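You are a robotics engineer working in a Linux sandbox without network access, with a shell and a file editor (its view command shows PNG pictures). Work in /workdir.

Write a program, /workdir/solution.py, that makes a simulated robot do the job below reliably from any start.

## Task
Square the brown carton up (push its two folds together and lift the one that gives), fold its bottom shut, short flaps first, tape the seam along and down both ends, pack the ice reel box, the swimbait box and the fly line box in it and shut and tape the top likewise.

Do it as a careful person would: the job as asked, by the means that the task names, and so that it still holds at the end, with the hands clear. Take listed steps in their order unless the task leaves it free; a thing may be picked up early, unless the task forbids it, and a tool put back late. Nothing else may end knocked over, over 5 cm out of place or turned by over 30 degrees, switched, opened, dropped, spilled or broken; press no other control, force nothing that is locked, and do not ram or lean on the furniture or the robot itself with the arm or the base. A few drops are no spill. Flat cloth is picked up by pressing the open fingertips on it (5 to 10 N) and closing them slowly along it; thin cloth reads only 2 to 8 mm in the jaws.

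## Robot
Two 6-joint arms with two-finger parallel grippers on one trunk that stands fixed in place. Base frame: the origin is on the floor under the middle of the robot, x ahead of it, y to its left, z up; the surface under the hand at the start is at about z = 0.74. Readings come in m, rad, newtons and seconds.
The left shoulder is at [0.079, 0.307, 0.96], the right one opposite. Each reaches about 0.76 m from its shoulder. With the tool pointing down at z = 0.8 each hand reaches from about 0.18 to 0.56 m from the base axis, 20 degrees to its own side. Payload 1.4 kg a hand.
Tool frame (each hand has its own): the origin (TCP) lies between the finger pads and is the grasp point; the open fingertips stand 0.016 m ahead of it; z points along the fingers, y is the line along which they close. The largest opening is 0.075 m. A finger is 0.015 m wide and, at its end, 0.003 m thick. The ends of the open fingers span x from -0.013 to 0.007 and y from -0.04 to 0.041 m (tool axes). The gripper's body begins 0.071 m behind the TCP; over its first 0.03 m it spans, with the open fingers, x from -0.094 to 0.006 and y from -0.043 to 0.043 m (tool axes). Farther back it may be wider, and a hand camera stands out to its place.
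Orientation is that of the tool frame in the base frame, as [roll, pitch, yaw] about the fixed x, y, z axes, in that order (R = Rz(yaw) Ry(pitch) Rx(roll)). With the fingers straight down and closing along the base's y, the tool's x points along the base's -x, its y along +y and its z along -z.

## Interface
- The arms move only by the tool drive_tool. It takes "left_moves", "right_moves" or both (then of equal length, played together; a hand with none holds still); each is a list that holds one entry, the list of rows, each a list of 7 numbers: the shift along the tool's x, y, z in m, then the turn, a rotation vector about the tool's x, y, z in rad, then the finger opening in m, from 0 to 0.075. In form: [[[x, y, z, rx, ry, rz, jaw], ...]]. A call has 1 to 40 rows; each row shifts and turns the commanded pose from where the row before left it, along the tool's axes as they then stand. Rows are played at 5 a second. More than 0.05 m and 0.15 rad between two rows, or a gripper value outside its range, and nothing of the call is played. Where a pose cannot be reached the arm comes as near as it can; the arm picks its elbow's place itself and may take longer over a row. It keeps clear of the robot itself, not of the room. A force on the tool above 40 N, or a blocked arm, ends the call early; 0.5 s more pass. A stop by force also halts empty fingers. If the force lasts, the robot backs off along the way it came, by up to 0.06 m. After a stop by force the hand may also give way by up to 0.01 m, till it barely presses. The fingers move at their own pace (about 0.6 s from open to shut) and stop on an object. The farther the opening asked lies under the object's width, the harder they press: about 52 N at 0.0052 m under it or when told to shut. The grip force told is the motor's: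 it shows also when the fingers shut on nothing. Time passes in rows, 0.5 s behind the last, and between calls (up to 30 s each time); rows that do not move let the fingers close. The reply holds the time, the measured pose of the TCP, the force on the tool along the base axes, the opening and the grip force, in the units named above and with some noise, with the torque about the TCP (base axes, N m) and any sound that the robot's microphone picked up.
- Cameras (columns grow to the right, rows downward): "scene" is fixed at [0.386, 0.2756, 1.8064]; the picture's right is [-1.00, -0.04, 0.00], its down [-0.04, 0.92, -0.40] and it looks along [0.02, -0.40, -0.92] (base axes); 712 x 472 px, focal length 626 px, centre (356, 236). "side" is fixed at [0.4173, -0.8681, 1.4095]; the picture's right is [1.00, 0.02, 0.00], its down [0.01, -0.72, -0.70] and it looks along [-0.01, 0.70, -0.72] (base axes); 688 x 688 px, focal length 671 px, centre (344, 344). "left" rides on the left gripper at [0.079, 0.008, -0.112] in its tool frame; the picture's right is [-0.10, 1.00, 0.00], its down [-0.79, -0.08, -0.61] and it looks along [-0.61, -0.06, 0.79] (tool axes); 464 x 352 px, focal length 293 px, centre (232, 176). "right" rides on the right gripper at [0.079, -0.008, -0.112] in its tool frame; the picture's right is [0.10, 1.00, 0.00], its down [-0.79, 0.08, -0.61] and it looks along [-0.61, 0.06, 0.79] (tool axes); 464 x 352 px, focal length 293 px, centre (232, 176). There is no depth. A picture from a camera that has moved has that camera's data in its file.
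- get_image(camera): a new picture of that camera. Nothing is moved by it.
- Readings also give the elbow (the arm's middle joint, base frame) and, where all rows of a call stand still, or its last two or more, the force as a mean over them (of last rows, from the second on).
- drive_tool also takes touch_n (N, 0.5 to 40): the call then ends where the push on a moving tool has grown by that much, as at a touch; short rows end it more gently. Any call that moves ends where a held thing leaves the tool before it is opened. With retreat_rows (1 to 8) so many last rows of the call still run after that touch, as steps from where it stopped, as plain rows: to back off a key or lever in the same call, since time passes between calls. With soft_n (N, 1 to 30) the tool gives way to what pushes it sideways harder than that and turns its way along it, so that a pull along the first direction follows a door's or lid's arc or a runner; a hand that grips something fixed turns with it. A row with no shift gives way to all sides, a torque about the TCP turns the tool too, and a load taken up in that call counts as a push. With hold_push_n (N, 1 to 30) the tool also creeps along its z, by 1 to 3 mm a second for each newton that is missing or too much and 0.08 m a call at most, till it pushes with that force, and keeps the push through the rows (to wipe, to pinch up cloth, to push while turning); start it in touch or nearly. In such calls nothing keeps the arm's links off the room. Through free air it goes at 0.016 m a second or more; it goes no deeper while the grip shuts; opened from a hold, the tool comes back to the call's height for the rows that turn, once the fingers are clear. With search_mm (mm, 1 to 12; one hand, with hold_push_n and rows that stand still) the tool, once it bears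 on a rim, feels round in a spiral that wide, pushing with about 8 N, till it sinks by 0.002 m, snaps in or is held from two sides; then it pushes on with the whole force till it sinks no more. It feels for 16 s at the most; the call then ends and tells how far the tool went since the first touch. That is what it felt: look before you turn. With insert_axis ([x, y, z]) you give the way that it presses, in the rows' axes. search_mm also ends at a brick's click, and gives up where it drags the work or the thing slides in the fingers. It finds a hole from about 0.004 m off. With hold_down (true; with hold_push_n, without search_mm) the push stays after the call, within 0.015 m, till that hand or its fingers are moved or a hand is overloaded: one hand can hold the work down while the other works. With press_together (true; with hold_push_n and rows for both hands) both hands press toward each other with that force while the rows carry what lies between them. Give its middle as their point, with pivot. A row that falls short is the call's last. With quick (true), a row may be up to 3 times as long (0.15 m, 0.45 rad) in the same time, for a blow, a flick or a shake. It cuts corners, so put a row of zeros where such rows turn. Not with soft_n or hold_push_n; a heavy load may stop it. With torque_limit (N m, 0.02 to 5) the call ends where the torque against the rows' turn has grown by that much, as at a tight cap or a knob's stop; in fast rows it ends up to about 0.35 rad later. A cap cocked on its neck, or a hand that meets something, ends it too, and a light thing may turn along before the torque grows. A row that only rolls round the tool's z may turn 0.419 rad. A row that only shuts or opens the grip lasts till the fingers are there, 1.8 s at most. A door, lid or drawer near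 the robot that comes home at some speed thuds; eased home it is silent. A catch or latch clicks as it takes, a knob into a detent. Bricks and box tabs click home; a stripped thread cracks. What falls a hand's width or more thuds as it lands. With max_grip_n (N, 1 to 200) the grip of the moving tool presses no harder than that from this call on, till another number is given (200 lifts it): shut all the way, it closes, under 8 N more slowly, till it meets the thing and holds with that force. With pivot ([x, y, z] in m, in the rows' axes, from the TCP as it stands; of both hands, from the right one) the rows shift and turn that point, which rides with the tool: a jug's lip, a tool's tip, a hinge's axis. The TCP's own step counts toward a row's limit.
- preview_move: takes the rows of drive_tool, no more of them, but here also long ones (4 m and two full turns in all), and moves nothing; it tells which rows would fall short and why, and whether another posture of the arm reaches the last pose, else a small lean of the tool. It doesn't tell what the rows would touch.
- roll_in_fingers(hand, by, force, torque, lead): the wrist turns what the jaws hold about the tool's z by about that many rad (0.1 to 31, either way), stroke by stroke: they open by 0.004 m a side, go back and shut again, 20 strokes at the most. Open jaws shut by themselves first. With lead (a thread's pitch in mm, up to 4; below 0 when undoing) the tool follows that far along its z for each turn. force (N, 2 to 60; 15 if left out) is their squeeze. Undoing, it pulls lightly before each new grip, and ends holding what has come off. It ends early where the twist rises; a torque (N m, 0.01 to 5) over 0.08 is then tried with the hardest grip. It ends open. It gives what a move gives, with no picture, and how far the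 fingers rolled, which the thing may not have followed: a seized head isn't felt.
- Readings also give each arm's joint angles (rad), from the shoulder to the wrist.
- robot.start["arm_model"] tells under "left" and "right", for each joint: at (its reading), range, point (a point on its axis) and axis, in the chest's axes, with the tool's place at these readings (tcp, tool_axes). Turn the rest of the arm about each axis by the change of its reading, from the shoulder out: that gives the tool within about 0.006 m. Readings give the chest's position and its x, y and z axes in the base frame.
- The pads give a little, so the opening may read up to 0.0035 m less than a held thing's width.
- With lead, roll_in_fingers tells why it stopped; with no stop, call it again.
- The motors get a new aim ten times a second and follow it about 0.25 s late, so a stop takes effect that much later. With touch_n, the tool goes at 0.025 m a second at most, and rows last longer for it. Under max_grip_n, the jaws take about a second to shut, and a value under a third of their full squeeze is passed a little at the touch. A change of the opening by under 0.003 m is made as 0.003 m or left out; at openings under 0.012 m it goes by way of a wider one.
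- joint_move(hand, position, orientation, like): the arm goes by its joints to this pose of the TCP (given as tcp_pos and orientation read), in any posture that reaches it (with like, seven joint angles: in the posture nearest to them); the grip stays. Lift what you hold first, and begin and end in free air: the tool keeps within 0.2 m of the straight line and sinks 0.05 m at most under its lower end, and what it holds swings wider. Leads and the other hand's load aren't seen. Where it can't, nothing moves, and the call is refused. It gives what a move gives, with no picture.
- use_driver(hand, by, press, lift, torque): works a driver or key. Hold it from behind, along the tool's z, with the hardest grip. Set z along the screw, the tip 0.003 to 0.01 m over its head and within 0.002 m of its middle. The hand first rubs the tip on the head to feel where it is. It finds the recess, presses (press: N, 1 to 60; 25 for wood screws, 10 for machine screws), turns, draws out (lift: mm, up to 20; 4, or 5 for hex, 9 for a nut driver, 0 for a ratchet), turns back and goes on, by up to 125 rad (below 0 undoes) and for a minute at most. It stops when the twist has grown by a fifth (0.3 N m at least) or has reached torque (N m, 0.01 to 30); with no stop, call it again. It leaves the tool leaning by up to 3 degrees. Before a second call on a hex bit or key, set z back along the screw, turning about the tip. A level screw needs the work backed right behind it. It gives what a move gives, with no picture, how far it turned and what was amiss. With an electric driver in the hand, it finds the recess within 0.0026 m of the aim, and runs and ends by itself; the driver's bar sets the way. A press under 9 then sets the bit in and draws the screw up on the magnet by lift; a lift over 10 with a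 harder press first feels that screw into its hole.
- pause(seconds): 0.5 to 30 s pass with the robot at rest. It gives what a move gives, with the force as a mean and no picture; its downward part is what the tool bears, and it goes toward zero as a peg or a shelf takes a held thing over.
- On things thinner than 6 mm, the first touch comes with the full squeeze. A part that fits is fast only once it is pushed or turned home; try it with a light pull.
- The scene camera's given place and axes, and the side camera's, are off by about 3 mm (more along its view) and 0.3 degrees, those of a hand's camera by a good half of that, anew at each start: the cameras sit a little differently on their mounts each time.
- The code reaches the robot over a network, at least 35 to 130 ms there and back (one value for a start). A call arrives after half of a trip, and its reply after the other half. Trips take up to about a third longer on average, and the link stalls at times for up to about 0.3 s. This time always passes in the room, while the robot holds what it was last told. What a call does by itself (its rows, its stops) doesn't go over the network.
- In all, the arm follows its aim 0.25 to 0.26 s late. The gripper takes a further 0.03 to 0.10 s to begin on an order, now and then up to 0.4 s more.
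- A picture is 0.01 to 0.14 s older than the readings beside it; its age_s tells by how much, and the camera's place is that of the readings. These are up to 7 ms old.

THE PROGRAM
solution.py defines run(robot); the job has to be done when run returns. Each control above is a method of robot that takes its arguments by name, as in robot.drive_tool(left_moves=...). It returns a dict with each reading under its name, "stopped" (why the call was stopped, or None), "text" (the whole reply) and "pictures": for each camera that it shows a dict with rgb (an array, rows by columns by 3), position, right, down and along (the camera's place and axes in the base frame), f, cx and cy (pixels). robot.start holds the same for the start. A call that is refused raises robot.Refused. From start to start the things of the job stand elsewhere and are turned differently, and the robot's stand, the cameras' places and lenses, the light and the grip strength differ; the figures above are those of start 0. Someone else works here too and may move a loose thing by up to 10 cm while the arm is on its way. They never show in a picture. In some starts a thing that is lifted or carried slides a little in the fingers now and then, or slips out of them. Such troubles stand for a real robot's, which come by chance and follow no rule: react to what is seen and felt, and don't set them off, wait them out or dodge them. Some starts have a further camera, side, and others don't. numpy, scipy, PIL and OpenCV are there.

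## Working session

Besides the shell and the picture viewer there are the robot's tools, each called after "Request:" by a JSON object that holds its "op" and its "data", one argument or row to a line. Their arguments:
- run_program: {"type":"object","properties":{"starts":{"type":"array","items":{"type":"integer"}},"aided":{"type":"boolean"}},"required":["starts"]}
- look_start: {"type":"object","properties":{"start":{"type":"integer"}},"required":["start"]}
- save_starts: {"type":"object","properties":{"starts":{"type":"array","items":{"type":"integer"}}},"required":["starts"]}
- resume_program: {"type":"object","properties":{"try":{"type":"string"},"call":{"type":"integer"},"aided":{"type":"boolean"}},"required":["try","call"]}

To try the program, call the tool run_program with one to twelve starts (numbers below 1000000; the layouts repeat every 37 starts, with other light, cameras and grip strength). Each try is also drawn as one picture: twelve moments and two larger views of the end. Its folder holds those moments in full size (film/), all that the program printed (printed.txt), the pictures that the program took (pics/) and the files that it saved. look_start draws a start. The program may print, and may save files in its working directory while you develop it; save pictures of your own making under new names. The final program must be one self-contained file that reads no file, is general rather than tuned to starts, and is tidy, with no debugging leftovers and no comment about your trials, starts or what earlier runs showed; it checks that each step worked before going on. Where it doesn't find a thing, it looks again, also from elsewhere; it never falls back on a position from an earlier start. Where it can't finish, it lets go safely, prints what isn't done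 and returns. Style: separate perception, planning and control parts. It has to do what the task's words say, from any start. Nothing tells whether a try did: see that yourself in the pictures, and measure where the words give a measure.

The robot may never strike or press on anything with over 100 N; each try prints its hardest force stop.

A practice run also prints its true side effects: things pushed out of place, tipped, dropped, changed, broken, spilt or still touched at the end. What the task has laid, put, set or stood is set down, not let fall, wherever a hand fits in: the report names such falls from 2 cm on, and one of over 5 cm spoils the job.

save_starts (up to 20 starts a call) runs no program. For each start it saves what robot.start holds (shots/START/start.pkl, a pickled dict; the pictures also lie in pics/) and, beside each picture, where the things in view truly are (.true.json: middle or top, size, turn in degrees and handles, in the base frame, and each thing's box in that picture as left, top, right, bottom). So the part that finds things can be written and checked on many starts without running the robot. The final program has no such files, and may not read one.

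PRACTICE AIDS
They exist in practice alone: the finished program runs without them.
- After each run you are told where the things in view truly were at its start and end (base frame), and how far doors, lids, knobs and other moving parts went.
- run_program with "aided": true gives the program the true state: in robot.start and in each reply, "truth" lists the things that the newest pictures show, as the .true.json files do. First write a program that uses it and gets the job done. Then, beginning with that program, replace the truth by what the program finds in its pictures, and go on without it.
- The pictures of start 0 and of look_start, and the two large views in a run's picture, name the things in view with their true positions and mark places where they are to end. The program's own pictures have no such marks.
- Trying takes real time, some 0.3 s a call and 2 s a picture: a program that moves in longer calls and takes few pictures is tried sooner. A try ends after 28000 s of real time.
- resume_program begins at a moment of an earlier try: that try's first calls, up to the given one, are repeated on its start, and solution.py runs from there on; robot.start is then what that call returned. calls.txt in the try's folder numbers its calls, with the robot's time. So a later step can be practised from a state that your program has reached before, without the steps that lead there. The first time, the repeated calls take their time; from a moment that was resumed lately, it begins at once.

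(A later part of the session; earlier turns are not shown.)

```bash
cd /workdir && cat src/60_rig.py src/62_lookout.py
```

```text
# ----------------------------------------------------------------------------------------------
# Control: the arms
# ----------------------------------------------------------------------------------------------

ROW_TIME, MOST_ROWS = 0.2, 40


def thinned(start, path, shift, turn):
    """Few of a way's poses, with about this shift or turn between them."""
    poses = np.array([start, *path])
    distance, angle = gap(poses[:-1], poses[1:])
    cost = np.append(0, np.cumsum(np.maximum(np.maximum(distance / shift, angle / turn), 1e-6)))
    places = np.interp(np.linspace(0, cost[-1], int(np.ceil(1.05 * cost[-1])) + 1)[1:], cost, np.arange(len(poses)))
    return [between(poses[k], poses[k + 1], place - k)
            for place, k in zip(places, np.minimum(places.astype(int), len(poses) - 2))]


class Rig:
    """The robot, driven by the true poses of its hands."""

    def __init__(self, robot, scene):
        self.robot, self.scene, self.reading = robot, scene, robot.start
        self.calibration = Calibration(robot.start)
        self.sent = {hand: read_pose(robot.start, hand) for hand in HANDS}
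        self.openings = dict.fromkeys(HANDS, OPEN)
        self.held, self.fallen, self.heard = {}, set(), []
        eyes = [picture["position"] for camera, picture in robot.start["pictures"].items() if camera not in HANDS]
        self.rests = {hand: plan_rest(hand, eyes) for hand in HANDS}

    def at(self, hand):
        return self.calibration.true(hand, read_pose(self.reading, hand))

    def gap(self, hand):
        return self.reading[hand + "_finger_gap"]

    def force(self, hand):
        return np.array(self.reading[hand + "_contact_force"])

    def load(self, hand):
        if hand in self.held:
            name, grip = self.held[hand]
            return self.scene.things[name].load(grip)

    def balls(self, hand):
        return arm_balls(hand, self.at(hand), self.gap(hand), self.load(hand))

    def view(self, camera, picture=None):
        picture = picture or self.robot.get_image(camera=camera)["pictures"][camera]
        return View(camera, picture, self.calibration, [arm_balls(h, self.at(h), self.gap(h)) for h in HANDS])

    def bearing(self, hand, tools):
        """The poses to aim at, so that a heavy load does not pull the hand down from these."""
        name, grip = self.held.get(hand, (None, None))
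        return pressing(hand, tools, GUN_WEIGHT * Z, apply(inverse(grip), GUN_WEIGHT_POINT)) if name == GUN else tools

    def follow(self, paths, speed=0.1, spin=0.6, still=0, **options):
        """Move hands together through equally many poses each. Gives whether a wanted touch has ended the move."""
        aims = {hand: np.concatenate([[self.sent[hand]], self.calibration.read(hand, self.bearing(hand, np.array(path)))])
                for hand, path in paths.items()}
        distance, angle = np.max([gap(path[:-1], path[1:]) for path in aims.values()], axis=0)
        counts = np.ceil(np.maximum(distance / speed, angle / spin) / ROW_TIME - 0.02).astype(int)
        steps = [(k, (n + 1) / count) for k, count in enumerate(counts) for n in range(count)]
        steps += [(len(counts) - 1, 1)] * max(still, not steps)
        for first in range(0, len(steps), MOST_ROWS):
            moves = {}
            for hand, path in aims.items():
                rows = []
                for k, share in steps[first:first + MOST_ROWS]:
                    aim = between(path[k], path[k + 1], share)
                    step, self.sent[hand] = inverse(self.sent[hand]) @ aim, aim
                    rows.append([float(value) for value in (*step[:3, 3], *rotvec_of(step), self.openings[hand])])
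                moves[hand + "_moves"] = [rows]
            trouble = self.call(self.robot.drive_tool, **moves, **options)
            if trouble:
                self.sent.update({hand: read_pose(self.reading, hand) for hand in paths})
                if "touch_n" in options and "as was asked" in trouble:
                    return True
                raise Mishap(trouble)
        return False

    def call(self, control, **arguments):
        """Gives what has cut the call short, if anything."""
        try:
            self.reading = control(**arguments)
        except self.robot.Refused as refusal:
            return "refused: " + str(refusal)
        lines, trouble = self.reading["text"].split("\n"), self.reading["stopped"]
        self.heard += [sound for line in lines if line.startswith("heard") for sound in re.findall(r"\w+", line)]
        if trouble:
            self.sent = {hand: read_pose(self.reading, hand) for hand in HANDS}
        for hand, (name, grip) in list(self.held.items()):
            thing, frame = self.scene.things[name], self.at(hand) @ inverse(grip)
            if self.gap(hand) < 0.012 or f"({hand} hand): the held thing left" in str(trouble):
                self.fallen.add(self.release(hand))
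                frame, trouble = thing.resting(frame), f"the {name} has slipped out of the fingers"
            self.scene.put(at(thing, frame))
        return trouble or next((line for line in lines if "out of reach" in line), None)

    def hold(self, hand, name, grip, tool):
        """Note that a hand has taken a thing with its tool at a pose, and give the pose at which the thing lay."""
        self.held[hand] = name, grip
        self.fallen.discard(name)
        return tool @ inverse(grip)

    def release(self, hand):
        """Note that a hand carries its load no longer, and give the load's name."""
        return self.held.pop(hand)[0]

    def play(self, *strokes, **manner):
        return self.follow({stroke.hand: stroke.aims() for stroke in strokes}, **manner)

    def pause(self, seconds):
        if trouble := self.call(self.robot.pause, seconds=seconds):
            raise Mishap(trouble)

    def set_fingers(self, hand, opening, force=200, rows=4):
        self.openings[hand] = opening
        trouble = self.call(self.robot.drive_tool, max_grip_n=force,
                            **{hand + "_moves": [[[0.0] * 6 + [float(opening)]] * rows]})
        if trouble and "left the tool" not in trouble:
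            raise Mishap(trouble)

    def rooms(self, hand, opening):
        """The clearances of an arm from each thing, the table and the robot, as a function of its tool's poses."""
        load, other = self.load(hand), self.balls(OTHER[hand])
        scene = self.scene.without(*[name for name, _ in self.held.values()])
        groups = [scene.blocks(*set(scene.things) - {name}) for name in scene.things] + [[TABLE_BLOCK]]
        groups += [scene.carton.blocks()] if CARTON in scene.things else []

        def rooms(tools):
            balls = arm_balls(hand, tools, opening, load)
            return np.stack([*(clearance(balls, group) for group in groups), own_room(balls), spacing(balls, other) - 0.03], -1)

        return rooms

    def travel(self, hand, goal, opening=None):
        """Take a hand through free air to a pose; the other arm makes way if it has to."""
        opening = self.openings[hand] if opening is None else opening
        self.make_way(hand, [goal])
        rooms = self.rooms(hand, self.gap(hand) if hand in self.held else max(opening, self.gap(hand)))
        path = free_path(hand, self.at(hand), goal, rooms)
        if path is None:
            raise Mishap(f"the {hand} arm finds no free way")
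        self.openings[hand] = opening
        speed, spin = (0.16, 0.55) if hand in self.held else (0.24, 0.72)
        self.follow({hand: thinned(self.at(hand), path, speed * ROW_TIME, spin * ROW_TIME)}, speed, spin, still=1)
        distance, angle = gap(self.sent[hand], read_pose(self.reading, hand))
        if distance > 0.02 and hand not in self.held:
            raise Mishap(f"something holds the {hand} hand back")
        if (distance > 0.004 or angle > 2 * DEG) and hand not in self.held:
            self.sent[hand] = read_pose(self.reading, hand)
            self.follow({hand: [goal]}, still=1)

    def make_way(self, hand, tools):
        """Draw the other arm back if it is idle and near any of these poses."""
        other = OTHER[hand]
        near = spacing(arm_balls(hand, np.array(tools), OPEN, self.load(hand)), self.balls(other)).min() < 0.06
        if near and other not in self.held and not self.resting(other):
            self.rest(other)

    def resting(self, hand):
        return gap(self.at(hand), self.rests[hand])[0] < 0.03

    def rest(self, *hands):
        for hand in hands:
            if not self.resting(hand):
                self.travel(hand, self.rests[hand])

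    def withdraw(self):
        """Stop pressing with both hands at once, and back each out of whatever it has stopped in."""
        with contextlib.suppress(Mishap):
            self.follow({hand: [self.at(hand)] for hand in HANDS}, 0.06)
        scene = self.scene.without(*[name for name, _ in self.held.values()])
        for hand in HANDS:
            if hand not in self.held and self.reading[hand + "_gripper_force"] > 2 and self.gap(hand) > BOARD / 3:
                self.set_fingers(hand, min(self.gap(hand) + 0.025, OPEN))
        for hand in sorted(HANDS, key=lambda hand: hand not in self.held):
            if self.rooms(hand, self.gap(hand))(self.at(hand)).min() < 0.02:
                way = plan_withdrawal(scene, hand, self.at(hand), self.gap(hand), self.balls(OTHER[hand]), self.load(hand))
                with contextlib.suppress(Mishap):
                    self.follow({hand: [way]}, 0.06)


# ----------------------------------------------------------------------------------------------
# Control: taking pictures and keeping the scene up to date
# ----------------------------------------------------------------------------------------------

SEARCH_SPOTS = (("right", 0.43, -0.5), ("left", 0.45, 0.2), ("left", 0.62, 0.1), ("right", 0.45, -0.2),
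                ("left", 0.3, 0.1), ("right", 0.3, -0.45), ("left", 0.45, 0.38), ("right", 0.55, -0.62),
                ("right", 0.65, -0.2))
SURE, LIKELY, FAIR = 0.7, 0.45, 0.35
FEW_POINTS, BARE, STAYS_SHUT = 25, 0.05, 66 * DEG


class Lookout:
    def __init__(self, rig):
        self.rig, self.scene = rig, rig.scene
        self.fixed = [camera for camera in rig.calibration.cameras if camera not in HANDS]

    def views(self, *hands):
        """New pictures from the fixed cameras and from these hands where they are."""
        return [self.rig.view(camera) for camera in self.fixed + list(hands)]

    def look(self, hand, points, **wishes):
        """Take a hand's camera to where it sees the points."""
        rig = self.rig
        rig.travel(hand, plan_look(self.scene, hand, rig.calibration.mounts[hand], rig.at(hand), rig.balls(OTHER[hand]),
                                   points, **wishes))
        return rig.view(hand)

    def look_over(self, hand, x, y):
        return self.look(hand, np.column_stack(grid(x + vec(-0.12, 0, 0.12), y + vec(-0.13, 0, 0.13), [TABLE])),
                         distance=0.4)

    def survey(self):
        """Calibrate hands and cameras on the flat carton, and find everything."""
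        rig, scene = self.rig, self.scene
        scene.put(at(Thing(LEAFLET, {}, [Block(pose((0.8, -0.1, 0.88)), (0.56, 1.0, 0.3))]), pose()))
        views = [rig.view(camera, picture) for camera, picture in rig.reading["pictures"].items()]
        rig.rest(*HANDS)
        views += self.views()
        flat = Carton(frame=lying(upright(TABLE * Z, -SHUT), FLAT))
        for spots in np.array_split(np.arange(len(SEARCH_SPOTS)), 4):
            views += [self.look_over(*SEARCH_SPOTS[k]) for k in spots[:2]]
            rough = [view for view in views if view.camera not in HANDS]
            fits = [refined(rough, guess, TRUNK) for guess in guesses(views, flat, [flat.frame[:3, :3]])]
            scene.put(best_fit(fits).thing)
            for hand in HANDS:
                rig.rest(OTHER[hand])
                earlier = []
                for _ in range(5):
                    views.append(self.look(hand, scene.carton.hull().rim(0, 0.13), unlike=earlier, distance=0.36))
                    earlier.append(rig.at(hand))
            rig.rest(*HANDS)
            if rig.calibration.fit(views, scene.carton, TRUNK + PLINTHS).share > FAIR:
                break
        else:
            raise Stuck(f"the {CARTON} is nowhere to be seen")
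        scene.put(right_way_round(views, scene.carton))
        scene.table = find_table(views)
        del scene.things[LEAFLET]
        for thing in [leaflet(), tape_gun(), *map(item, ITEMS)]:
            scene.put(self.search([thing], [np.eye(3)], views))

    def search(self, shapes, attitudes, views):
        """Find a thing anywhere. Where these views don't show it, look again and from elsewhere; it may have moved since."""
        name, newer = shapes[0].name, []

        def found(views):
            fit = best_fit(find(views, shape, attitudes, self.scene.hiding(name)) for shape in shapes)
            return fit.hits >= FEW_POINTS and fit.share >= FAIR * (0.6 if name == LEAFLET else 1) and fit.thing

        if thing := found(views):
            return thing
        self.rig.rest(*HANDS)
        for spot in [None] + [spot for spot in SEARCH_SPOTS if spot[0] not in self.rig.held]:
            newer += [self.look_over(*spot)] if spot else self.views()
            if thing := found([view for view in views if view.camera in HANDS] + newer) or found(newer):
                return thing
        raise Stuck(f"the {name} is nowhere to be seen")

    def glance(self, name, views, *other_shapes):
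        """Correct a thing's pose by these views. Gives False if they show that it is gone."""
        shapes, hiding = [self.scene.things[name], *other_shapes], self.scene.hiding(name)
        fit = best_fit(refined(views, shape, hiding) for shape in shapes)
        if fit.shown < FEW_POINTS:
            return True
        if fit.share < SURE:
            fit = best_fit([fit] + [find(views, shape, [shape.frame[:3, :3]], hiding) for shape in shapes])
        if fit.share < SURE and name in ITEMS:
            tipped = find(views, fit.thing, resting_attitudes(fit.thing), hiding)
            fit = tipped if tipped.share > max(SURE, fit.share + 0.15) and tipped.hits > fit.hits else fit
        if fit.share >= FAIR:
            self.scene.put(nearest_twin(fit.thing, shapes[0].frame))
        return fit.share >= FAIR

    def locate(self, name, views, *other_shapes):
        """Correct a thing's pose by these views, or find it anew if it is not there."""
        if not self.glance(name, views, *other_shapes):
            self.find_anew(name, views, *other_shapes)
        return self.scene.things[name]

    def find_anew(self, name, views, *other_shapes):
        thing = self.scene.things[name]
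        self.scene.put(nearest_twin(self.search([thing, *other_shapes], resting_attitudes(thing), views), thing.frame))

    def inspect(self, name, hands=None, *other_shapes):
        """Locate a thing with a hand's camera brought to look at it."""
        expected = self.scene.things[name]
        self.glance(name, self.views(), *other_shapes)
        thing = self.scene.things[name]
        points = apply(thing.frame, thing.corners())
        hands = hands or [max(set(HANDS) - set(self.rig.held), key=lambda hand: SIDE[hand] * points[:, 1].mean())]
        with self.scene.wary_of(expected):
            views = [self.look(hand, points) for hand in hands]
        return self.locate(name, views + self.views(), expected, *other_shapes)

    def inspect_load(self, hand, from_aside=False):
        """Find out how a thing sits in a hand's fingers; from aside, the other hand's camera sees how it is tilted."""
        rig, (name, _), other = self.rig, self.rig.held[hand], OTHER[hand]
        thing, tool, aside = self.scene.things[name], rig.at(hand), []
        if from_aside:
            aside = [self.look(other, apply(thing.frame, thing.solids[0].corners()), distance=0.28,
                               facing=tool[:3, 1] * np.sign(tool[:3, 1] @ (ARM_BASE[other] - tool[:3, 3])))]
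            aside[0].doubt = 0.02
        views, hiding = self.views(hand), self.scene.hiding(name)
        fit = refined(aside + views, thing, hiding, NARROWING, tool)
        if max(fit.share, refined(views, fit.thing, hiding, NARROWING[-1:], tool).share) < LIKELY:
            raise Mishap(f"the {name} has shifted in the fingers")
        self.scene.put(fit.thing)
        rig.held[hand] = name, inverse(fit.thing.frame) @ tool
        return rig.held[hand][1]

    def look_on_flaps(self, first):
        """Views of the standing carton's upper end from both hands, one after the other, and from the fixed cameras."""
        frame = self.scene.carton.rightward().frame
        points = apply(frame, np.column_stack(grid((-0.11, 0, 0.11), (-0.07, 0.07), [LID])))
        return [self.look(hand, points, facing=unit(Z - 0.7 * SIDE[hand] * frame[:3, 0]), distance=0.27)
                for hand in (first, OTHER[first]) if hand not in self.rig.held] + self.views()

    def inspect_flaps(self, hand, flaps=(), angle=0):
        """Locate the standing carton and read its upper flaps, of which this hand may have folded some to an angle."""
        scene, before = self.scene, self.scene.carton.upper
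        self.glance(CARTON, self.views(hand), scene.carton.folded(flaps, angle))
        scene.put(scene.carton.changed(upper=before))
        views = self.look_on_flaps(hand)
        carton = self.locate(CARTON, views, scene.carton.folded(flaps, angle))
        open_to_view = SHORTS + LONGS if carton.upper[list(LONGS)].max() < 20 * DEG else LONGS
        self.read_flaps(views, flaps, [index for index in open_to_view if index not in flaps])

    def read_flaps(self, views, flaps, untouched=()):
        """Read the angles of some upper flaps, and check those of untouched ones."""
        carton, hiding = self.scene.carton, self.scene.hiding(CARTON)
        for index in (*flaps, *untouched):
            carton = with_flap_read(views, carton, index, hiding, 7.0 if index in untouched else 2.0)
        self.scene.put(refined(views, carton, hiding, NARROWING[2:]).thing)

    def sees_shut(self, views):
        """Whether both long flaps, which have been pressed shut, are so in these views."""
        self.scene.put(self.scene.carton.folded(range(4), SHUT))
        self.read_flaps(views, (), LONGS)
        return self.scene.carton.upper[list(LONGS)].min() > STAYS_SHUT

    def relocate_carton(self, views, closely):
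        """Find the carton after a move that was cut short; one that lies may have opened or fallen flat."""
        carton = self.scene.carton
        unfolded = not carton.stands() and max(*carton.upper, *carton.lower) < 20 * DEG
        carton = self.locate(CARTON, views, *(opening_stages(carton.place()) if unfolded else ()))
        if closely and carton.stands():
            self.inspect_flaps("right")
        elif closely:
            self.inspect(CARTON)

    def sees_inside(self, hand, name):
        """Whether a box shows within the open carton, from where the hand is or else from right above."""
        carton, (colour, _) = self.scene.carton, ITEMS[name]
        if not carton.stands() or carton.lower.min() < 80 * DEG:
            return False
        points = apply(carton.frame, np.column_stack(grid(np.arange(-9, 10) / 100, np.arange(-6, 7) / 100, [0])))

        def shows(view):
            view.chroma -= TINT_IN_CARTON
            return np.sum(view.clear_to(points, carton.blocks()) & (sample(view.like(colour), view.project(points)) > 0.5)) > 8

        return shows(self.rig.view(hand)) or any(
            shows(self.look(hand, points[::7], facing=unit(Z + 0.3 * carton.frame[:3, :3] @ side))) for side in SIDES)

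    def inspect_tape(self):
        """Whether the long flaps stay shut, and tape lies along the seam and down both ends."""
        self.rig.rest(*HANDS)
        carton, views = self.scene.carton, self.views()
        for hand, end in (("right", X), ("left", -X)):
            points = apply(carton.frame, [ON_END * end + LID * Z, ON_END * end - 0.01 * Z, LID * Z])
            views.append(self.look(hand, points, facing=carton.frame[:3, :3] @ unit(end + 0.2 * Z), distance=0.26))
        self.locate(CARTON, views)
        if not (self.sees_shut(views) or self.sees_shut(views + self.look_on_flaps("right"))):
            return False
        self.scene.put(self.scene.carton.folded(range(4), SHUT))
        return not np.any(tape_contrasts(views, self.scene.carton) < BARE)
```

```bash
cd /workdir && cat src/40_scene.py src/42_plan_looks.py src/46_plan_items.py src/47_plan_gun.py
```

```text
# ----------------------------------------------------------------------------------------------
# Planning: the scene, and the rating of moves. A worth is the least margin of any joint, in rad,
# or the least clearance, with a centimetre counted as a quarter of a radian
# ----------------------------------------------------------------------------------------------

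AMPLE, PER_METRE, LEAST = 0.4, 25, 0.04


class Mishap(Exception):
    """A step has gone wrong; it may be tried again."""


class Moved(Mishap):
    """A thing has turned out to be elsewhere."""


class NoWay(Mishap):
    """The arms cannot do a step with the things where they are."""


class Stuck(Exception):
    """A step cannot be done."""


class Scene:
    """What is known of the table and of the things on it."""

    def __init__(self):
        self.things, self.table = {}, None

    @property
    def carton(self):
        return self.things[CARTON]

    def put(self, thing):
        self.things[thing.name] = thing

    def having(self, *things):
        """A copy of the scene in which these things are otherwise."""
        twin = copy.copy(self)
        twin.things = {**self.things, **{thing.name: thing for thing in things}}
        return twin

    def without(self, *names):
        twin = copy.copy(self)
        twin.things = {name: thing for name, thing in self.things.items() if name not in names}
        return twin

    @contextlib.contextmanager
    def wary_of(self, thing):
        """Pictures from afar may mislead, so the hands also keep clear of where a thing was thought to be."""
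        if gap(thing.frame, self.things[thing.name].frame)[0] > 0.025:
            self.put(at(Thing("doubt", {}, [at(thing, pose()).hull()]), thing.frame))
        try:
            yield
        finally:
            self.things.pop("doubt", None)

    def blocks(self, *but):
        """The things as obstacles, a carton as its hull."""
        groups = [[thing.hull()] if name == CARTON else thing.blocks(0.008 * (name == LEAFLET))
                  for name, thing in self.things.items() if name not in but]
        return sum(groups, [])

    def hiding(self, name):
        """What may hide a thing from a camera."""
        return TRUNK + PLINTHS + [block for other, thing in self.things.items() if other != name
                                  for block in thing.blocks()]

    def inland(self, points):
        """How far points lie within the table's edges."""
        return -(points[..., :2] @ self.table[:, :2].T + self.table[:, 2]).max(axis=-1)


def attitudes(tilts, step=20):
    """Tool orientations with the fingers leaning by these angles from straight down, every way round."""
    tilt, azimuth, roll = grid(np.array(tilts) * DEG, *[np.arange(0, 360, step) * DEG] * 2)
    along, level = swung(-Z, swung(X, Y, azimuth), tilt), swung(Y, -X, azimuth)
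    return tool_axes(along, swung(level, cross(along, level), roll))[(tilt > 0) | (azimuth == 0)]


def worth(hand, tools, opening, blocks, load=None, slack=0.0, score=None):
    """The worth of each candidate; tools are stacked by moment, then by candidate. Slack adds to the clearance."""
    tools = np.asarray(tools)
    reach = reach_margin(hand, tools).min(axis=0)
    score = np.minimum(reach - 0.6 * np.maximum(reach - AMPLE / 2, 0), AMPLE if score is None else score)
    for moment in tools:
        keep = np.flatnonzero(score > 0)
        for part in np.array_split(keep, len(keep) // 500 + 1) if len(keep) else ():
            balls = arm_balls(hand, moment[part], opening, load)
            room = np.minimum(clearance(balls, blocks) + slack, own_room(balls) / 2)
            score[part] = np.minimum(score[part], PER_METRE * room)
    return score


def best(score, what):
    index = np.unravel_index(np.argmax(score), np.shape(score))
    if np.asarray(score)[index] < LEAST:
        raise NoWay("the arms find no way to " + what)
    return index if len(index) > 1 else index[0]


def some(places, what):
    if not len(places):
        raise NoWay("there is no place " + what)
    return places


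def best_plan(planner, choices):
    """The best plan that a planner makes for any of these choices. A plan begins with its worth."""
    plans, failure = [], None
    for choice in choices:
        try:
            plans.append(planner(choice))
        except Mishap as mishap:
            failure = mishap
    if not plans:
        raise failure
    return max(plans, key=lambda plan: plan[0])


def planned_worth(planner, *arguments):
    """The worth of what a planner makes of its task; zero where it finds no way."""
    try:
        return planner(*arguments)[0]
    except Mishap:
        return 0


def apart(first, second):
    """The worth of the gap between the two arms."""
    return 5 * (spacing(first[..., 1::2, :], second[..., 1::2, :]) - 0.025)


def best_pair(tools, scores, openings, what, count=40):
    """For each hand the index of its candidate, so that both are good and the arms stay apart."""
    picks, balls = {}, {}
    for hand in HANDS:
        order = np.argsort(-scores[hand])[:max(np.sum(scores[hand] > scores[hand].max() / 2), 1)]
        picks[hand] = order[np.unique(np.int32(np.linspace(0, 1, count) ** 2 * (len(order) - 1)))]
        balls[hand] = arm_balls(hand, np.asarray(tools[hand])[:, picks[hand]], openings[hand])
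    gaps = np.min([apart(left[:, None], right) for left, right in zip(*balls.values())], axis=0)
    left, right = (scores[hand][picks[hand]] for hand in HANDS)
    score = np.minimum(np.minimum.outer(left, right), gaps) + 0.02 * np.add.outer(left, right)
    return {hand: picks[hand][index] for hand, index in zip(HANDS, best(score, what))}, score.max()


class Stroke:
    """Tool poses in turn, each with the force that a point of the tool is to push with there."""

    def __init__(self, hand, tools, forces=(0, 0, 0), points=TIP):
        self.hand, self.tools = hand, np.asarray(tools)
        self.forces, self.points = (np.broadcast_to(values, (len(tools), 3)) for values in (forces, points))

    def moved(self, shift):
        return Stroke(self.hand, shift @ self.tools, self.forces @ shift[:3, :3].T, self.points)

    def aims(self):
        return [pressing(self.hand, *moment) for moment in zip(self.tools, self.forces, self.points)]


# ----------------------------------------------------------------------------------------------
# Planning: where to look from, and where to wait
# ----------------------------------------------------------------------------------------------

@functools.cache
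def postures(hand):
    """Many roomy postures of an arm over the table, as joint angles and tool poses."""
    random = np.random.default_rng(0)
    joints = random.uniform(JOINT_LOW + 0.2, JOINT_HIGH - 0.2, (200000, 6))
    joints[:, 0] = SIDE[hand] * random.uniform(-1.3, 0.7, len(joints))
    tools = arm_forward(hand, joints)[0]
    x, _, z = tools[:, :3, 3].T
    keep = (x > 0.2) & (z > 0.8) & (z < 1.15) & (tools[:, 2, 2] < 0.2)
    keep &= np.abs(arm_posture(hand, tools)[0] - joints).max(axis=-1) < 0.01
    joints, tools = joints[keep], tools[keep]
    keep = own_room(arm_balls(hand, tools, OPEN)) > 0.04
    return joints[keep], tools[keep]


def stride(first, second):
    """How far apart two postures are, by the joint that takes longest."""
    return np.abs((first - second) * (1, 1, 1, 0.6, 0.5, 0.4)).max(axis=-1)


def plan_look(scene, hand, mount, now, other_arm, points, unlike=(), facing=None, distance=0.33):
    """A tool pose from which the hand's camera sees the points: near to the present one and unlike earlier ones.

    Where the points lie on a face, facing is its normal.
    """
    joints, tools = postures(hand)
    cameras = tools @ mount
    across, down, depth = np.moveaxis(apply(inverse(cameras), points), -1, 0)
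    seen = (depth > 0.14) & (np.abs(across) < 0.7 * depth) & (down > -0.54 * depth) & (down < 0.2 * depth)
    score = seen.mean(axis=1) - 2 * np.abs(depth.mean(axis=1) - distance)
    score -= 0.15 * stride(joints, arm_posture(hand, now)[0])
    if len(unlike):
        earlier = arm_posture(hand, np.array(unlike))[0]
        score += 0.5 * np.minimum(np.linalg.norm(joints[:, None] - earlier, axis=-1).min(axis=1), 1.6)
    if facing is not None:
        score += 1.5 * np.minimum(unit(cameras[:, :3, 3] - points.mean(axis=0)) @ facing, 0.75)
    order = np.argsort(-score)[:1500]
    balls = arm_balls(hand, tools[order], OPEN)
    order = order[(clearance(balls, scene.blocks() + [TABLE_BLOCK]) > 0.04) & (apart(balls, other_arm) > 0.25)][:80]
    if not len(order):
        raise NoWay("the arms find no way to take a look")
    hidden = [np.any([block.hides(eye, points) for block in TRUNK + scene.blocks()
                      if block.distance(points).max() > 0.005], axis=0).mean() for eye in cameras[order, :3, 3]]
    return tools[order[np.argmax(score[order] - hidden)]]


def plan_rest(hand, eyes):
    """A pose to wait in, drawn back to the side, that hides little of the work from these fixed cameras."""
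    yaw, out, height = grid(SIDE[hand] * np.arange(0.2, 1.3, 0.2), vec(0.2, 0.25), vec(0.96, 1.04, 1.12))
    outward = swung(X, Y, yaw)
    tools = pose(ARM_BASE[hand] * (1, 1, 0) + out[:, None] * outward + height[:, None] * Z,
                 tool_axes(swung(-Z, outward, 3 * (height - 0.9)), -outward))
    balls = arm_balls(hand, tools, OPEN)[:, PALM.start:]
    score = np.minimum(reach_margin(hand, tools), 0.3) + 5 * np.minimum(own_room(arm_balls(hand, tools, OPEN)), 0.04)
    points = np.column_stack(grid(np.linspace(0.25, 0.55, 5), np.linspace(-0.35, 0.15, 7), (0.76, 0.9)))
    for eye in eyes:
        rays, toward = unit(points - eye), balls[..., :3] - eye
        misses = np.sqrt(dot(toward, toward)[..., None] - np.maximum(toward @ rays.T, 0) ** 2) - balls[..., 3:]
        score -= (misses.min(axis=1) < 0).mean(axis=1) + (np.linalg.norm(toward, axis=-1).min(axis=1) < 0.2)
    return tools[np.argmax(score - 0.05 * np.abs(np.abs(yaw) - 0.6))]


def plan_withdrawal(scene, hand, tool, opening, other_arm, load=None):
    """A short straight way out from wherever a hand has stopped."""
    back = -tool[:3, 2]
    home = unit((ARM_BASE[hand] + 0.2 * X - tool[:3, 3]) * (1, 1, 0))
    ways = unit(np.array([back, back + Z, Z + 0.01 * back, Z + home, back + home + Z, back + home, Z - home]))
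    ends = shifted(tool, np.vstack([length * ways for length in (0.09, 0.06, 0.03)]))
    blocks = [block for thing in scene.things.values() for block in thing.blocks()] + TRUNK + [TABLE_BLOCK]
    rooms = [np.minimum(clearance(balls, blocks), spacing(balls, other_arm) - 0.03)
             for balls in (arm_balls(hand, shifted(tool, share * (ends[:, :3, 3] - tool[:3, 3])), opening, load)
                           for share in (0.25, 0.5, 1))]
    score = np.minimum(rooms, 0.05).sum(axis=0) + np.minimum(reach_margin(hand, ends) - LEAST, 0)
    return ends[np.argmax(score)]


# ----------------------------------------------------------------------------------------------
# Planning: picking boxes up, setting them aside and packing them
# ----------------------------------------------------------------------------------------------

HOVER, HOOK_DEPTH = 0.055, 0.013
FLOOR, SNUG = -0.045, 0.07
BOX_HANDY, GUN_HANDY = vec(0.38, 0.26, TABLE), vec(0.4, -0.48, TABLE)
# The ends of the carton stay free, so that the short flaps can be creased deep into it.
PACKING = {"ice reel box": upright(0.031 * Y, 0), "fly line box": upright(-0.032 * Y, 0), "swimbait box": upright(0 * Y, SHUT)}


def width_in(box, grip):
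    return 2 * np.abs(grip[:3, 1]) @ box.solids[0].half


def box_grips(box):
    """Tool poses in a box's frame that take it by two upright faces, and how much speaks against each."""
    half, up = box.solids[0].half, np.rint(box.frame[2, :3])
    tilt, camera, along = grid(np.arange(-60, 61, 5) * DEG, vec(-1, 1), vec(-0.6, -0.3, 0, 0.3, 0.6))
    grips, costs = [], []
    for closing in np.eye(3):
        if closing @ up == 0 and closing @ half < 0.03:
            length = cross(up, closing)
            axes = tool_axes(swung(-up, length, tilt), camera[:, None] * swung(length, up, tilt))
            spots = along[:, None] * length * half + (np.abs(up) @ half - 0.023) * up
            grips.append(placed(TIP, axes, spots))
            costs.append(0.12 * np.abs(along) + 0.03 * np.abs(tilt))
    return np.concatenate(grips), np.concatenate(costs)


def picks(scene, name, hand):
    """The grips with which a hand can take a box where it lies, and their worth."""
    box = scene.things[name]
    grips, costs = box_grips(box)
    tools = box.frame @ grips
    score = worth(hand, [tools, shifted(tools, HOVER * Z)], OPEN, scene.blocks(name), slack=0.004)
    balls = arm_balls(hand, tools, OPEN)
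    room = np.minimum(clearance(balls[:, PALM], [TABLE_BLOCK] + box.blocks()), clearance(balls, [scene.carton.hull()]) - 0.005)
    score = np.minimum(score, PER_METRE * room)
    keep = (score > LEAST) & (clearance(balls, [TABLE_BLOCK]) > 0.002)
    return grips[keep], score[keep], costs[keep]


def parking_spots(scene, name, keep_free, count=72):
    """Poses for a box in easy reach of the left hand, away from other things and from some blocks."""
    box = scene.things[name]
    frames = scattered(box.frame, spots_in((0.24, 0.62), (0.1, 0.45), 0.025), np.arange(0, 360, 30) * DEG)
    rim = apply(frames, box.solids[0].rim(0, 0.03))
    points = with_radii(rim, np.zeros(rim.shape[1]))
    room = np.min([clearance(points, scene.blocks(name)) - 0.03, clearance(points, keep_free),
                   scene.inland(rim).min(axis=1) - 0.015], axis=0)
    reach = np.linalg.norm(frames[:, :2, 3] - ARM_BASE["left"][:2], axis=1)
    score = 2 * np.minimum(room, 0.02) - np.maximum(np.abs(reach - 0.33) - 0.07, 0) - 0.15 * gap(frames, box.frame)[0]
    order = np.argsort(-score)
    return frames[order[room[order] > min(0, max(room.max() - 0.005, -0.01))][:count]]


def plan_transfer(scene, name, goals):
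    """A hand, its grip on a box and one of the goals, for a move across the table."""
    plans = []
    for hand in HANDS:
        grips, first, costs = picks(scene, name, hand)
        for rank, goal in enumerate(goals if len(grips) else ()):
            tools = goal @ grips
            score = worth(hand, [tools, shifted(tools, HOVER * Z)], OPEN, scene.blocks(name), score=first)
            rating = np.where(score > LEAST, 1 + np.minimum(score, 0.25) - costs - 0.0005 * rank, 0)
            plans.append((rating.max(), hand, grips[rating.argmax()], goal))
    return plans[best(vec(0, *[plan[0] for plan in plans]), "move the " + name) - 1][1:]


def slide_gains(scene, name, ways):
    """How much it helps to slide a thing by each of these shifts, in view of what it would run into."""
    thing = scene.things[name]
    rim = np.vstack([block.rim(0, 0.03) for block in thing.solids])
    swept = np.concatenate([apply(shifted(thing.frame, share * ways), rim) for share in (0.3, 0.6, 1)], axis=1)
    room = np.minimum(clearance(with_radii(swept, np.zeros(swept.shape[1])), scene.blocks(name) + TRUNK),
                      scene.inland(swept).min(axis=1))
    middles = thing.frame[:2, 3] + ways[:, :2]
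    return 10 * np.minimum(room, 0.015) - np.linalg.norm(middles - (GUN_HANDY if name == GUN else BOX_HANDY)[:2], axis=1)


def plan_hook(scene, name):
    """A stroke in which slanting fingers reach over the far edge of a box and draw it nearer; and the box's shift."""
    box, blocks, leanings = scene.things[name], scene.blocks(name) + [TABLE_BLOCK], attitudes(range(20, 61, 10), 20)
    faces = np.vstack([np.eye(3), -np.eye(3)])
    face, length = grid(np.flatnonzero(np.abs(faces @ box.frame[2, :3]) < 0.5), vec(0.04, 0.07, 0.11))
    normals = faces[face] @ box.frame[:3, :3].T
    gains = slide_gains(scene, name, -(length[:, None] + 0.01) * normals)

    def hook(choice):
        hand, k = choice
        edge = apply(box.frame, (faces[face[k]] + np.rint(box.frame[2, :3])) * box.solids[0].half) - HOOK_DEPTH * Z
        pick, behind = grid(np.flatnonzero((leanings[:, :, 2] @ normals[k] > 0.2) & (leanings[:, 2, 0] < 0.25)),
                            vec(0.02, 0.03, 0.04))
        first = placed(TIP, leanings[pick], edge + behind[:, None] * normals[k])
        last = placed(TIP, leanings[pick], edge - (length[k] - 0.015) * normals[k])
        tools = np.array([shifted(first, 0.04 * Z), first, last, shifted(last, 0.01 * normals[k] + 0.04 * Z)])
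        score = worth(hand, tools, 0, blocks, score=PER_METRE * clearance(arm_balls(hand, first, 0), box.blocks()))
        rating = np.minimum(score, 0.2) - 0.1 * np.abs(leanings[pick, :, 2] @ cross(Z, normals[k])) - behind
        chosen = best(np.where(score > LEAST, 1 + rating, 0), "reach behind the " + name)
        return rating[chosen] + 4 * gains[k], Stroke(hand, tools[:, chosen]), -length[k] * normals[k]

    staying = slide_gains(scene, name, np.zeros((1, 3)))[0]
    return best_plan(hook, itertools.product(HANDS, some(np.flatnonzero(gains > staying + 0.01), f"to draw the {name} to")))[1:]


def plan_pull(scene, name):
    """A stroke that draws a thing from beyond a good grip's reach toward where it is handy; and the thing's shift.

    Where the fingers cannot get behind the thing, they press on its top.
    """
    if name in ITEMS:
        with contextlib.suppress(NoWay):
            return plan_hook(scene, name)
    top = scene.things[name].blocks()[-1].frame[:3, 3] * (1, 1, 2) - TABLE * Z
    length, turn = grid(vec(0.05, 0.08, 0.12), np.arange(0, 360, 15) * DEG)
    ways, axes = length[:, None] * swung(X, Y, turn), attitudes(range(0, 61, 10), 20)
    gains, blocks = slide_gains(scene, name, ways), scene.blocks(name) + [TABLE_BLOCK]

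    def pull(choice):
        hand, k = choice
        spots = top - (0.012 * unit(ways[k]) if name in ITEMS else 0) + np.linspace(0, 1, 4)[:, None] * ways[k]
        score = worth(hand, [placed(TIP, axes, spot) for spot in (spots[0] + 0.03 * Z, spots[0], spots[-1])], 0, blocks)
        score -= 0.5 * np.maximum(np.abs(axes[:, 2, 0]) - 0.45, 0)
        stroke = pressed_along(hand, axes[best(score, "reach the " + name)], spots, 10 if name == GUN else 4)
        return min(score.max(), 0.2) + 4 * gains[k], stroke, ways[k]

    return best_plan(pull, itertools.product(HANDS, np.argsort(-gains)[:6]))[1:]


def backed(board, depth):
    """A board made thicker on its outer face, so that it cannot pass between the balls that stand for a hand."""
    return Block(board.frame @ pose(depth / 2 * Z), 2 * board.half + depth * Z)


def packing_ways(carton, box, level):
    """Ways for a box from over the carton down to its place, by moment and candidate, and how much speaks against each.

    The hand fills the carton nearly from end to end, so the box may lean, dip and shift a little to suit it.
    """
    spot = PACKING[box.name]
    lean, half_turn, dip, shift = grid(np.sign(spot[1, 3]) * vec(8, 12, 16)[:3 if spot[1, 3] else 1] * DEG, vec(0, np.pi),
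                                       np.linspace(-10, 10, 9) * DEG, np.linspace(-0.008, 0.008, 5))
    up = np.rint(box.frame[2, :3])
    length = Y if up[0] else X
    axes = (rot(lean[:, None] * X) @ spot[:3, :3] @ rot(dip[:, None] * Y) @ rot(half_turn[:, None] * Z)
            @ np.array([length, cross(up, length), up]))
    heights = level - (axes[:, 2] @ box.corners().T).min(axis=1)
    goals = pose(apply(spot, shift[:, None] * X) + heights[:, None] * Z, axes)
    over = (crease(Y)[2] + FLAP + 0.015 - level) * Z - 0.5 * spot[1, 3] * Y
    ways = np.array([shifted(goals, rise) for rise in (over, over / 2 + 0.0275 * Z, 0.055 * Z, 0.025 * Z, 0 * Z)])
    return carton.frame @ ways, 0.1 * np.abs(lean) + 0.25 * np.abs(dip) + 2 * np.abs(shift)


def plan_packing(scene, name, level, held=None):
    """The worth, the hand, its grip on a box, and the box's way down to a level in the carton.

    Held is the hand and the grip, if the box has been taken already.
    """
    carton, box, plans = scene.carton, scene.things[name], []
    blocks = scene.blocks(CARTON, *ITEMS) + [backed(board, 0.02) for board in carton.blocks()]
    ways, against = packing_ways(carton, box, level)
    for hand in held[:1] if held else HANDS:
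        grips, first, costs = (held[1][None], vec(AMPLE), vec(0)) if held else picks(scene, name, hand)
        way, grip = np.nonzero(np.abs((ways[-1, :, None] @ grips)[..., 2, 0]) < 0.25)
        if len(way):
            tools = ways[::-1, way] @ grips[grip]
            score = worth(hand, tools, width_in(box, grips[0]) + 0.006, blocks, slack=0.005 if held else 0.001)
            rating = 2 * np.minimum(score, 0.2) + 0.2 * np.minimum(first[grip], 0.2) - 0.2 * costs[grip] - against[way]
            k = np.argmax(rating + (score > (LEAST if held else SNUG)))
            plans.append((score[k] * (held is not None or score[k] > SNUG), hand, grips[grip[k]], ways[:, way[k]]))
    return plans[best(vec(0, *[plan[0] for plan in plans]), "pack the " + name) - 1]


def packing_stands(scene, name, level):
    """Poses on the table from which a box can be packed, for one that cannot be from where it lies."""
    box = scene.things[name]
    spots = (spot for spot in parking_spots(scene, name, [scene.carton.hull()], 240)[::5]
             if planned_worth(plan_packing, scene.having(at(box, spot)), name, level))
    return list(itertools.islice(spots, 8))


# ----------------------------------------------------------------------------------------------
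# Planning: taking the tape gun up and laying it down. It is the right hand's tool
# ----------------------------------------------------------------------------------------------

GUN_OPENING, GUN_HOVER = 0.055, 0.06


def gun_grip(camera, along, rake):
    """Tool poses in the gun's frame that take the handle from the hub's side; camera is 1 where that is at the nose."""
    camera, along = np.asarray(camera)[..., None], np.asarray(along)[..., None]
    return pose(along * X + HANDLE[1] * Y - 0.008 * Z, tool_axes(swung(-Z, X, rake), camera * swung(X, Z, rake)))


def gun_grips(gun):
    """All grips on the handle from above that keep off the roll and the plate, and how much speaks against each."""
    camera, along, rake = grid(vec(-1, 1), vec(-0.115, -0.09, -0.075, -0.045), np.arange(-40, 41, 10) * DEG)
    over = quarters_over(gun.frame)
    grips = turned(gun_grip(camera, along, rake), -over * SHUT * X, HANDLE)
    hand = moved_balls(grips, np.vstack([both_fingers(GUN_OPENING), PALM_BALLS]))
    keep = clearance(hand, gun.solids + moved(pose(), gun.screens[:1] if over else [], 0.003)) > 0.002
    return grips[keep], (np.abs(along + 0.045) + 0.05 * np.abs(rake))[keep]


def quarters_over(frame):
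    """By how many quarter turns about its handle a gun has rolled from lying hub up."""
    return round(np.arctan2(frame[2, 1], frame[2, 2]) / SHUT)


def backed_off(grips):
    """These grips, drawn back square to the handle till the fingers are clear of it."""
    return shifted(grips, -GUN_HOVER * unit(grips[..., :3, 2] * (0, 1, 1)))


def gun_worth(scene, frames, grips):
    """The worth of taking or leaving the gun at these poses with these grips."""
    tools, hovers = ((frames @ poses).reshape(-1, 4, 4) for poses in (grips, backed_off(grips)))
    score = worth("right", [tools, hovers], GUN_OPENING, scene.blocks(GUN))
    return np.where(clearance(arm_balls("right", tools, GUN_OPENING), [TABLE_BLOCK]) > -0.001, score, 0)


def gun_spots(scene, frames, room):
    """Those poses at which the gun lies on the table and clear of other things."""
    balls = moved_balls(frames, scene.things[GUN].load(pose()))
    free = clearance(balls, scene.blocks(GUN) + TRUNK) > room
    return frames[free & (scene.inland(apply(frames, [ROLL, ROLLER])).min(axis=1) > 0.01)]


def gun_stands(scene, home, grip):
    """Poses beside the work from which the gun can be taken with this grip, the best first."""
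    spots = spots_in((0.27, 0.56), (-0.62, -0.39), 0.025)
    frames = gun_spots(scene, scattered(home, spots, np.arange(0, 101, 12) * DEG), 0.03)
    distance, angle = gap(frames, home)
    score = gun_worth(scene, frames, grip)
    rating = np.minimum(score, 0.22) - 0.3 * distance - 0.03 * angle - np.maximum(frames[:, 1, 3] + 0.46, 0)
    order = np.argsort(-rating)
    return some(frames[order[score[order] > 2 * LEAST][:60]], "to lay the " + GUN)


def righting_poses(scene):
    """Poses in which a gun that has fallen on its edge or hub tips a quarter turn toward lying hub up, when let go.

    On its edge, it is left with its handle toward the robot, in reach for the next quarter turn.
    """
    gun = scene.things[GUN]
    over = quarters_over(gun.frame)
    axes, turns = rot(over * 20 * DEG * X), np.arange(0, 360, 30)
    if abs(over) == 2:
        axes, turns = rot(-104 * DEG * X) @ rot(-12 * DEG * Z), np.arange(-90, 1, 15)
    spots = spots_in((0.3, 0.58), (-0.6, -0.3), 0.04)
    frames = gun_spots(scene, scattered(gun.resting(pose(axes=axes)), spots, turns * DEG), 0.04)
    return frames[np.argsort(-scene.inland(frames[:, :3, 3]))]


def plan_gun_shift(scene, goals):
    """A grip with which the gun can be taken where it is and laid down at one of the goals; and that goal."""
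    grips, costs = gun_grips(scene.things[GUN])
    score = np.minimum(gun_worth(scene, scene.things[GUN].frame, grips),
                       gun_worth(scene, goals[:, None], grips).reshape(len(goals), len(grips)))
    rating = 1 + np.minimum(score, 0.2) - costs - np.linspace(0, 0.07, len(goals))[:, None]
    goal, grip = best(np.append(np.where(score > LEAST, rating, 0), np.zeros((1, len(grips))), axis=0), "move the " + GUN)
    return grips[grip], goals[goal]
```

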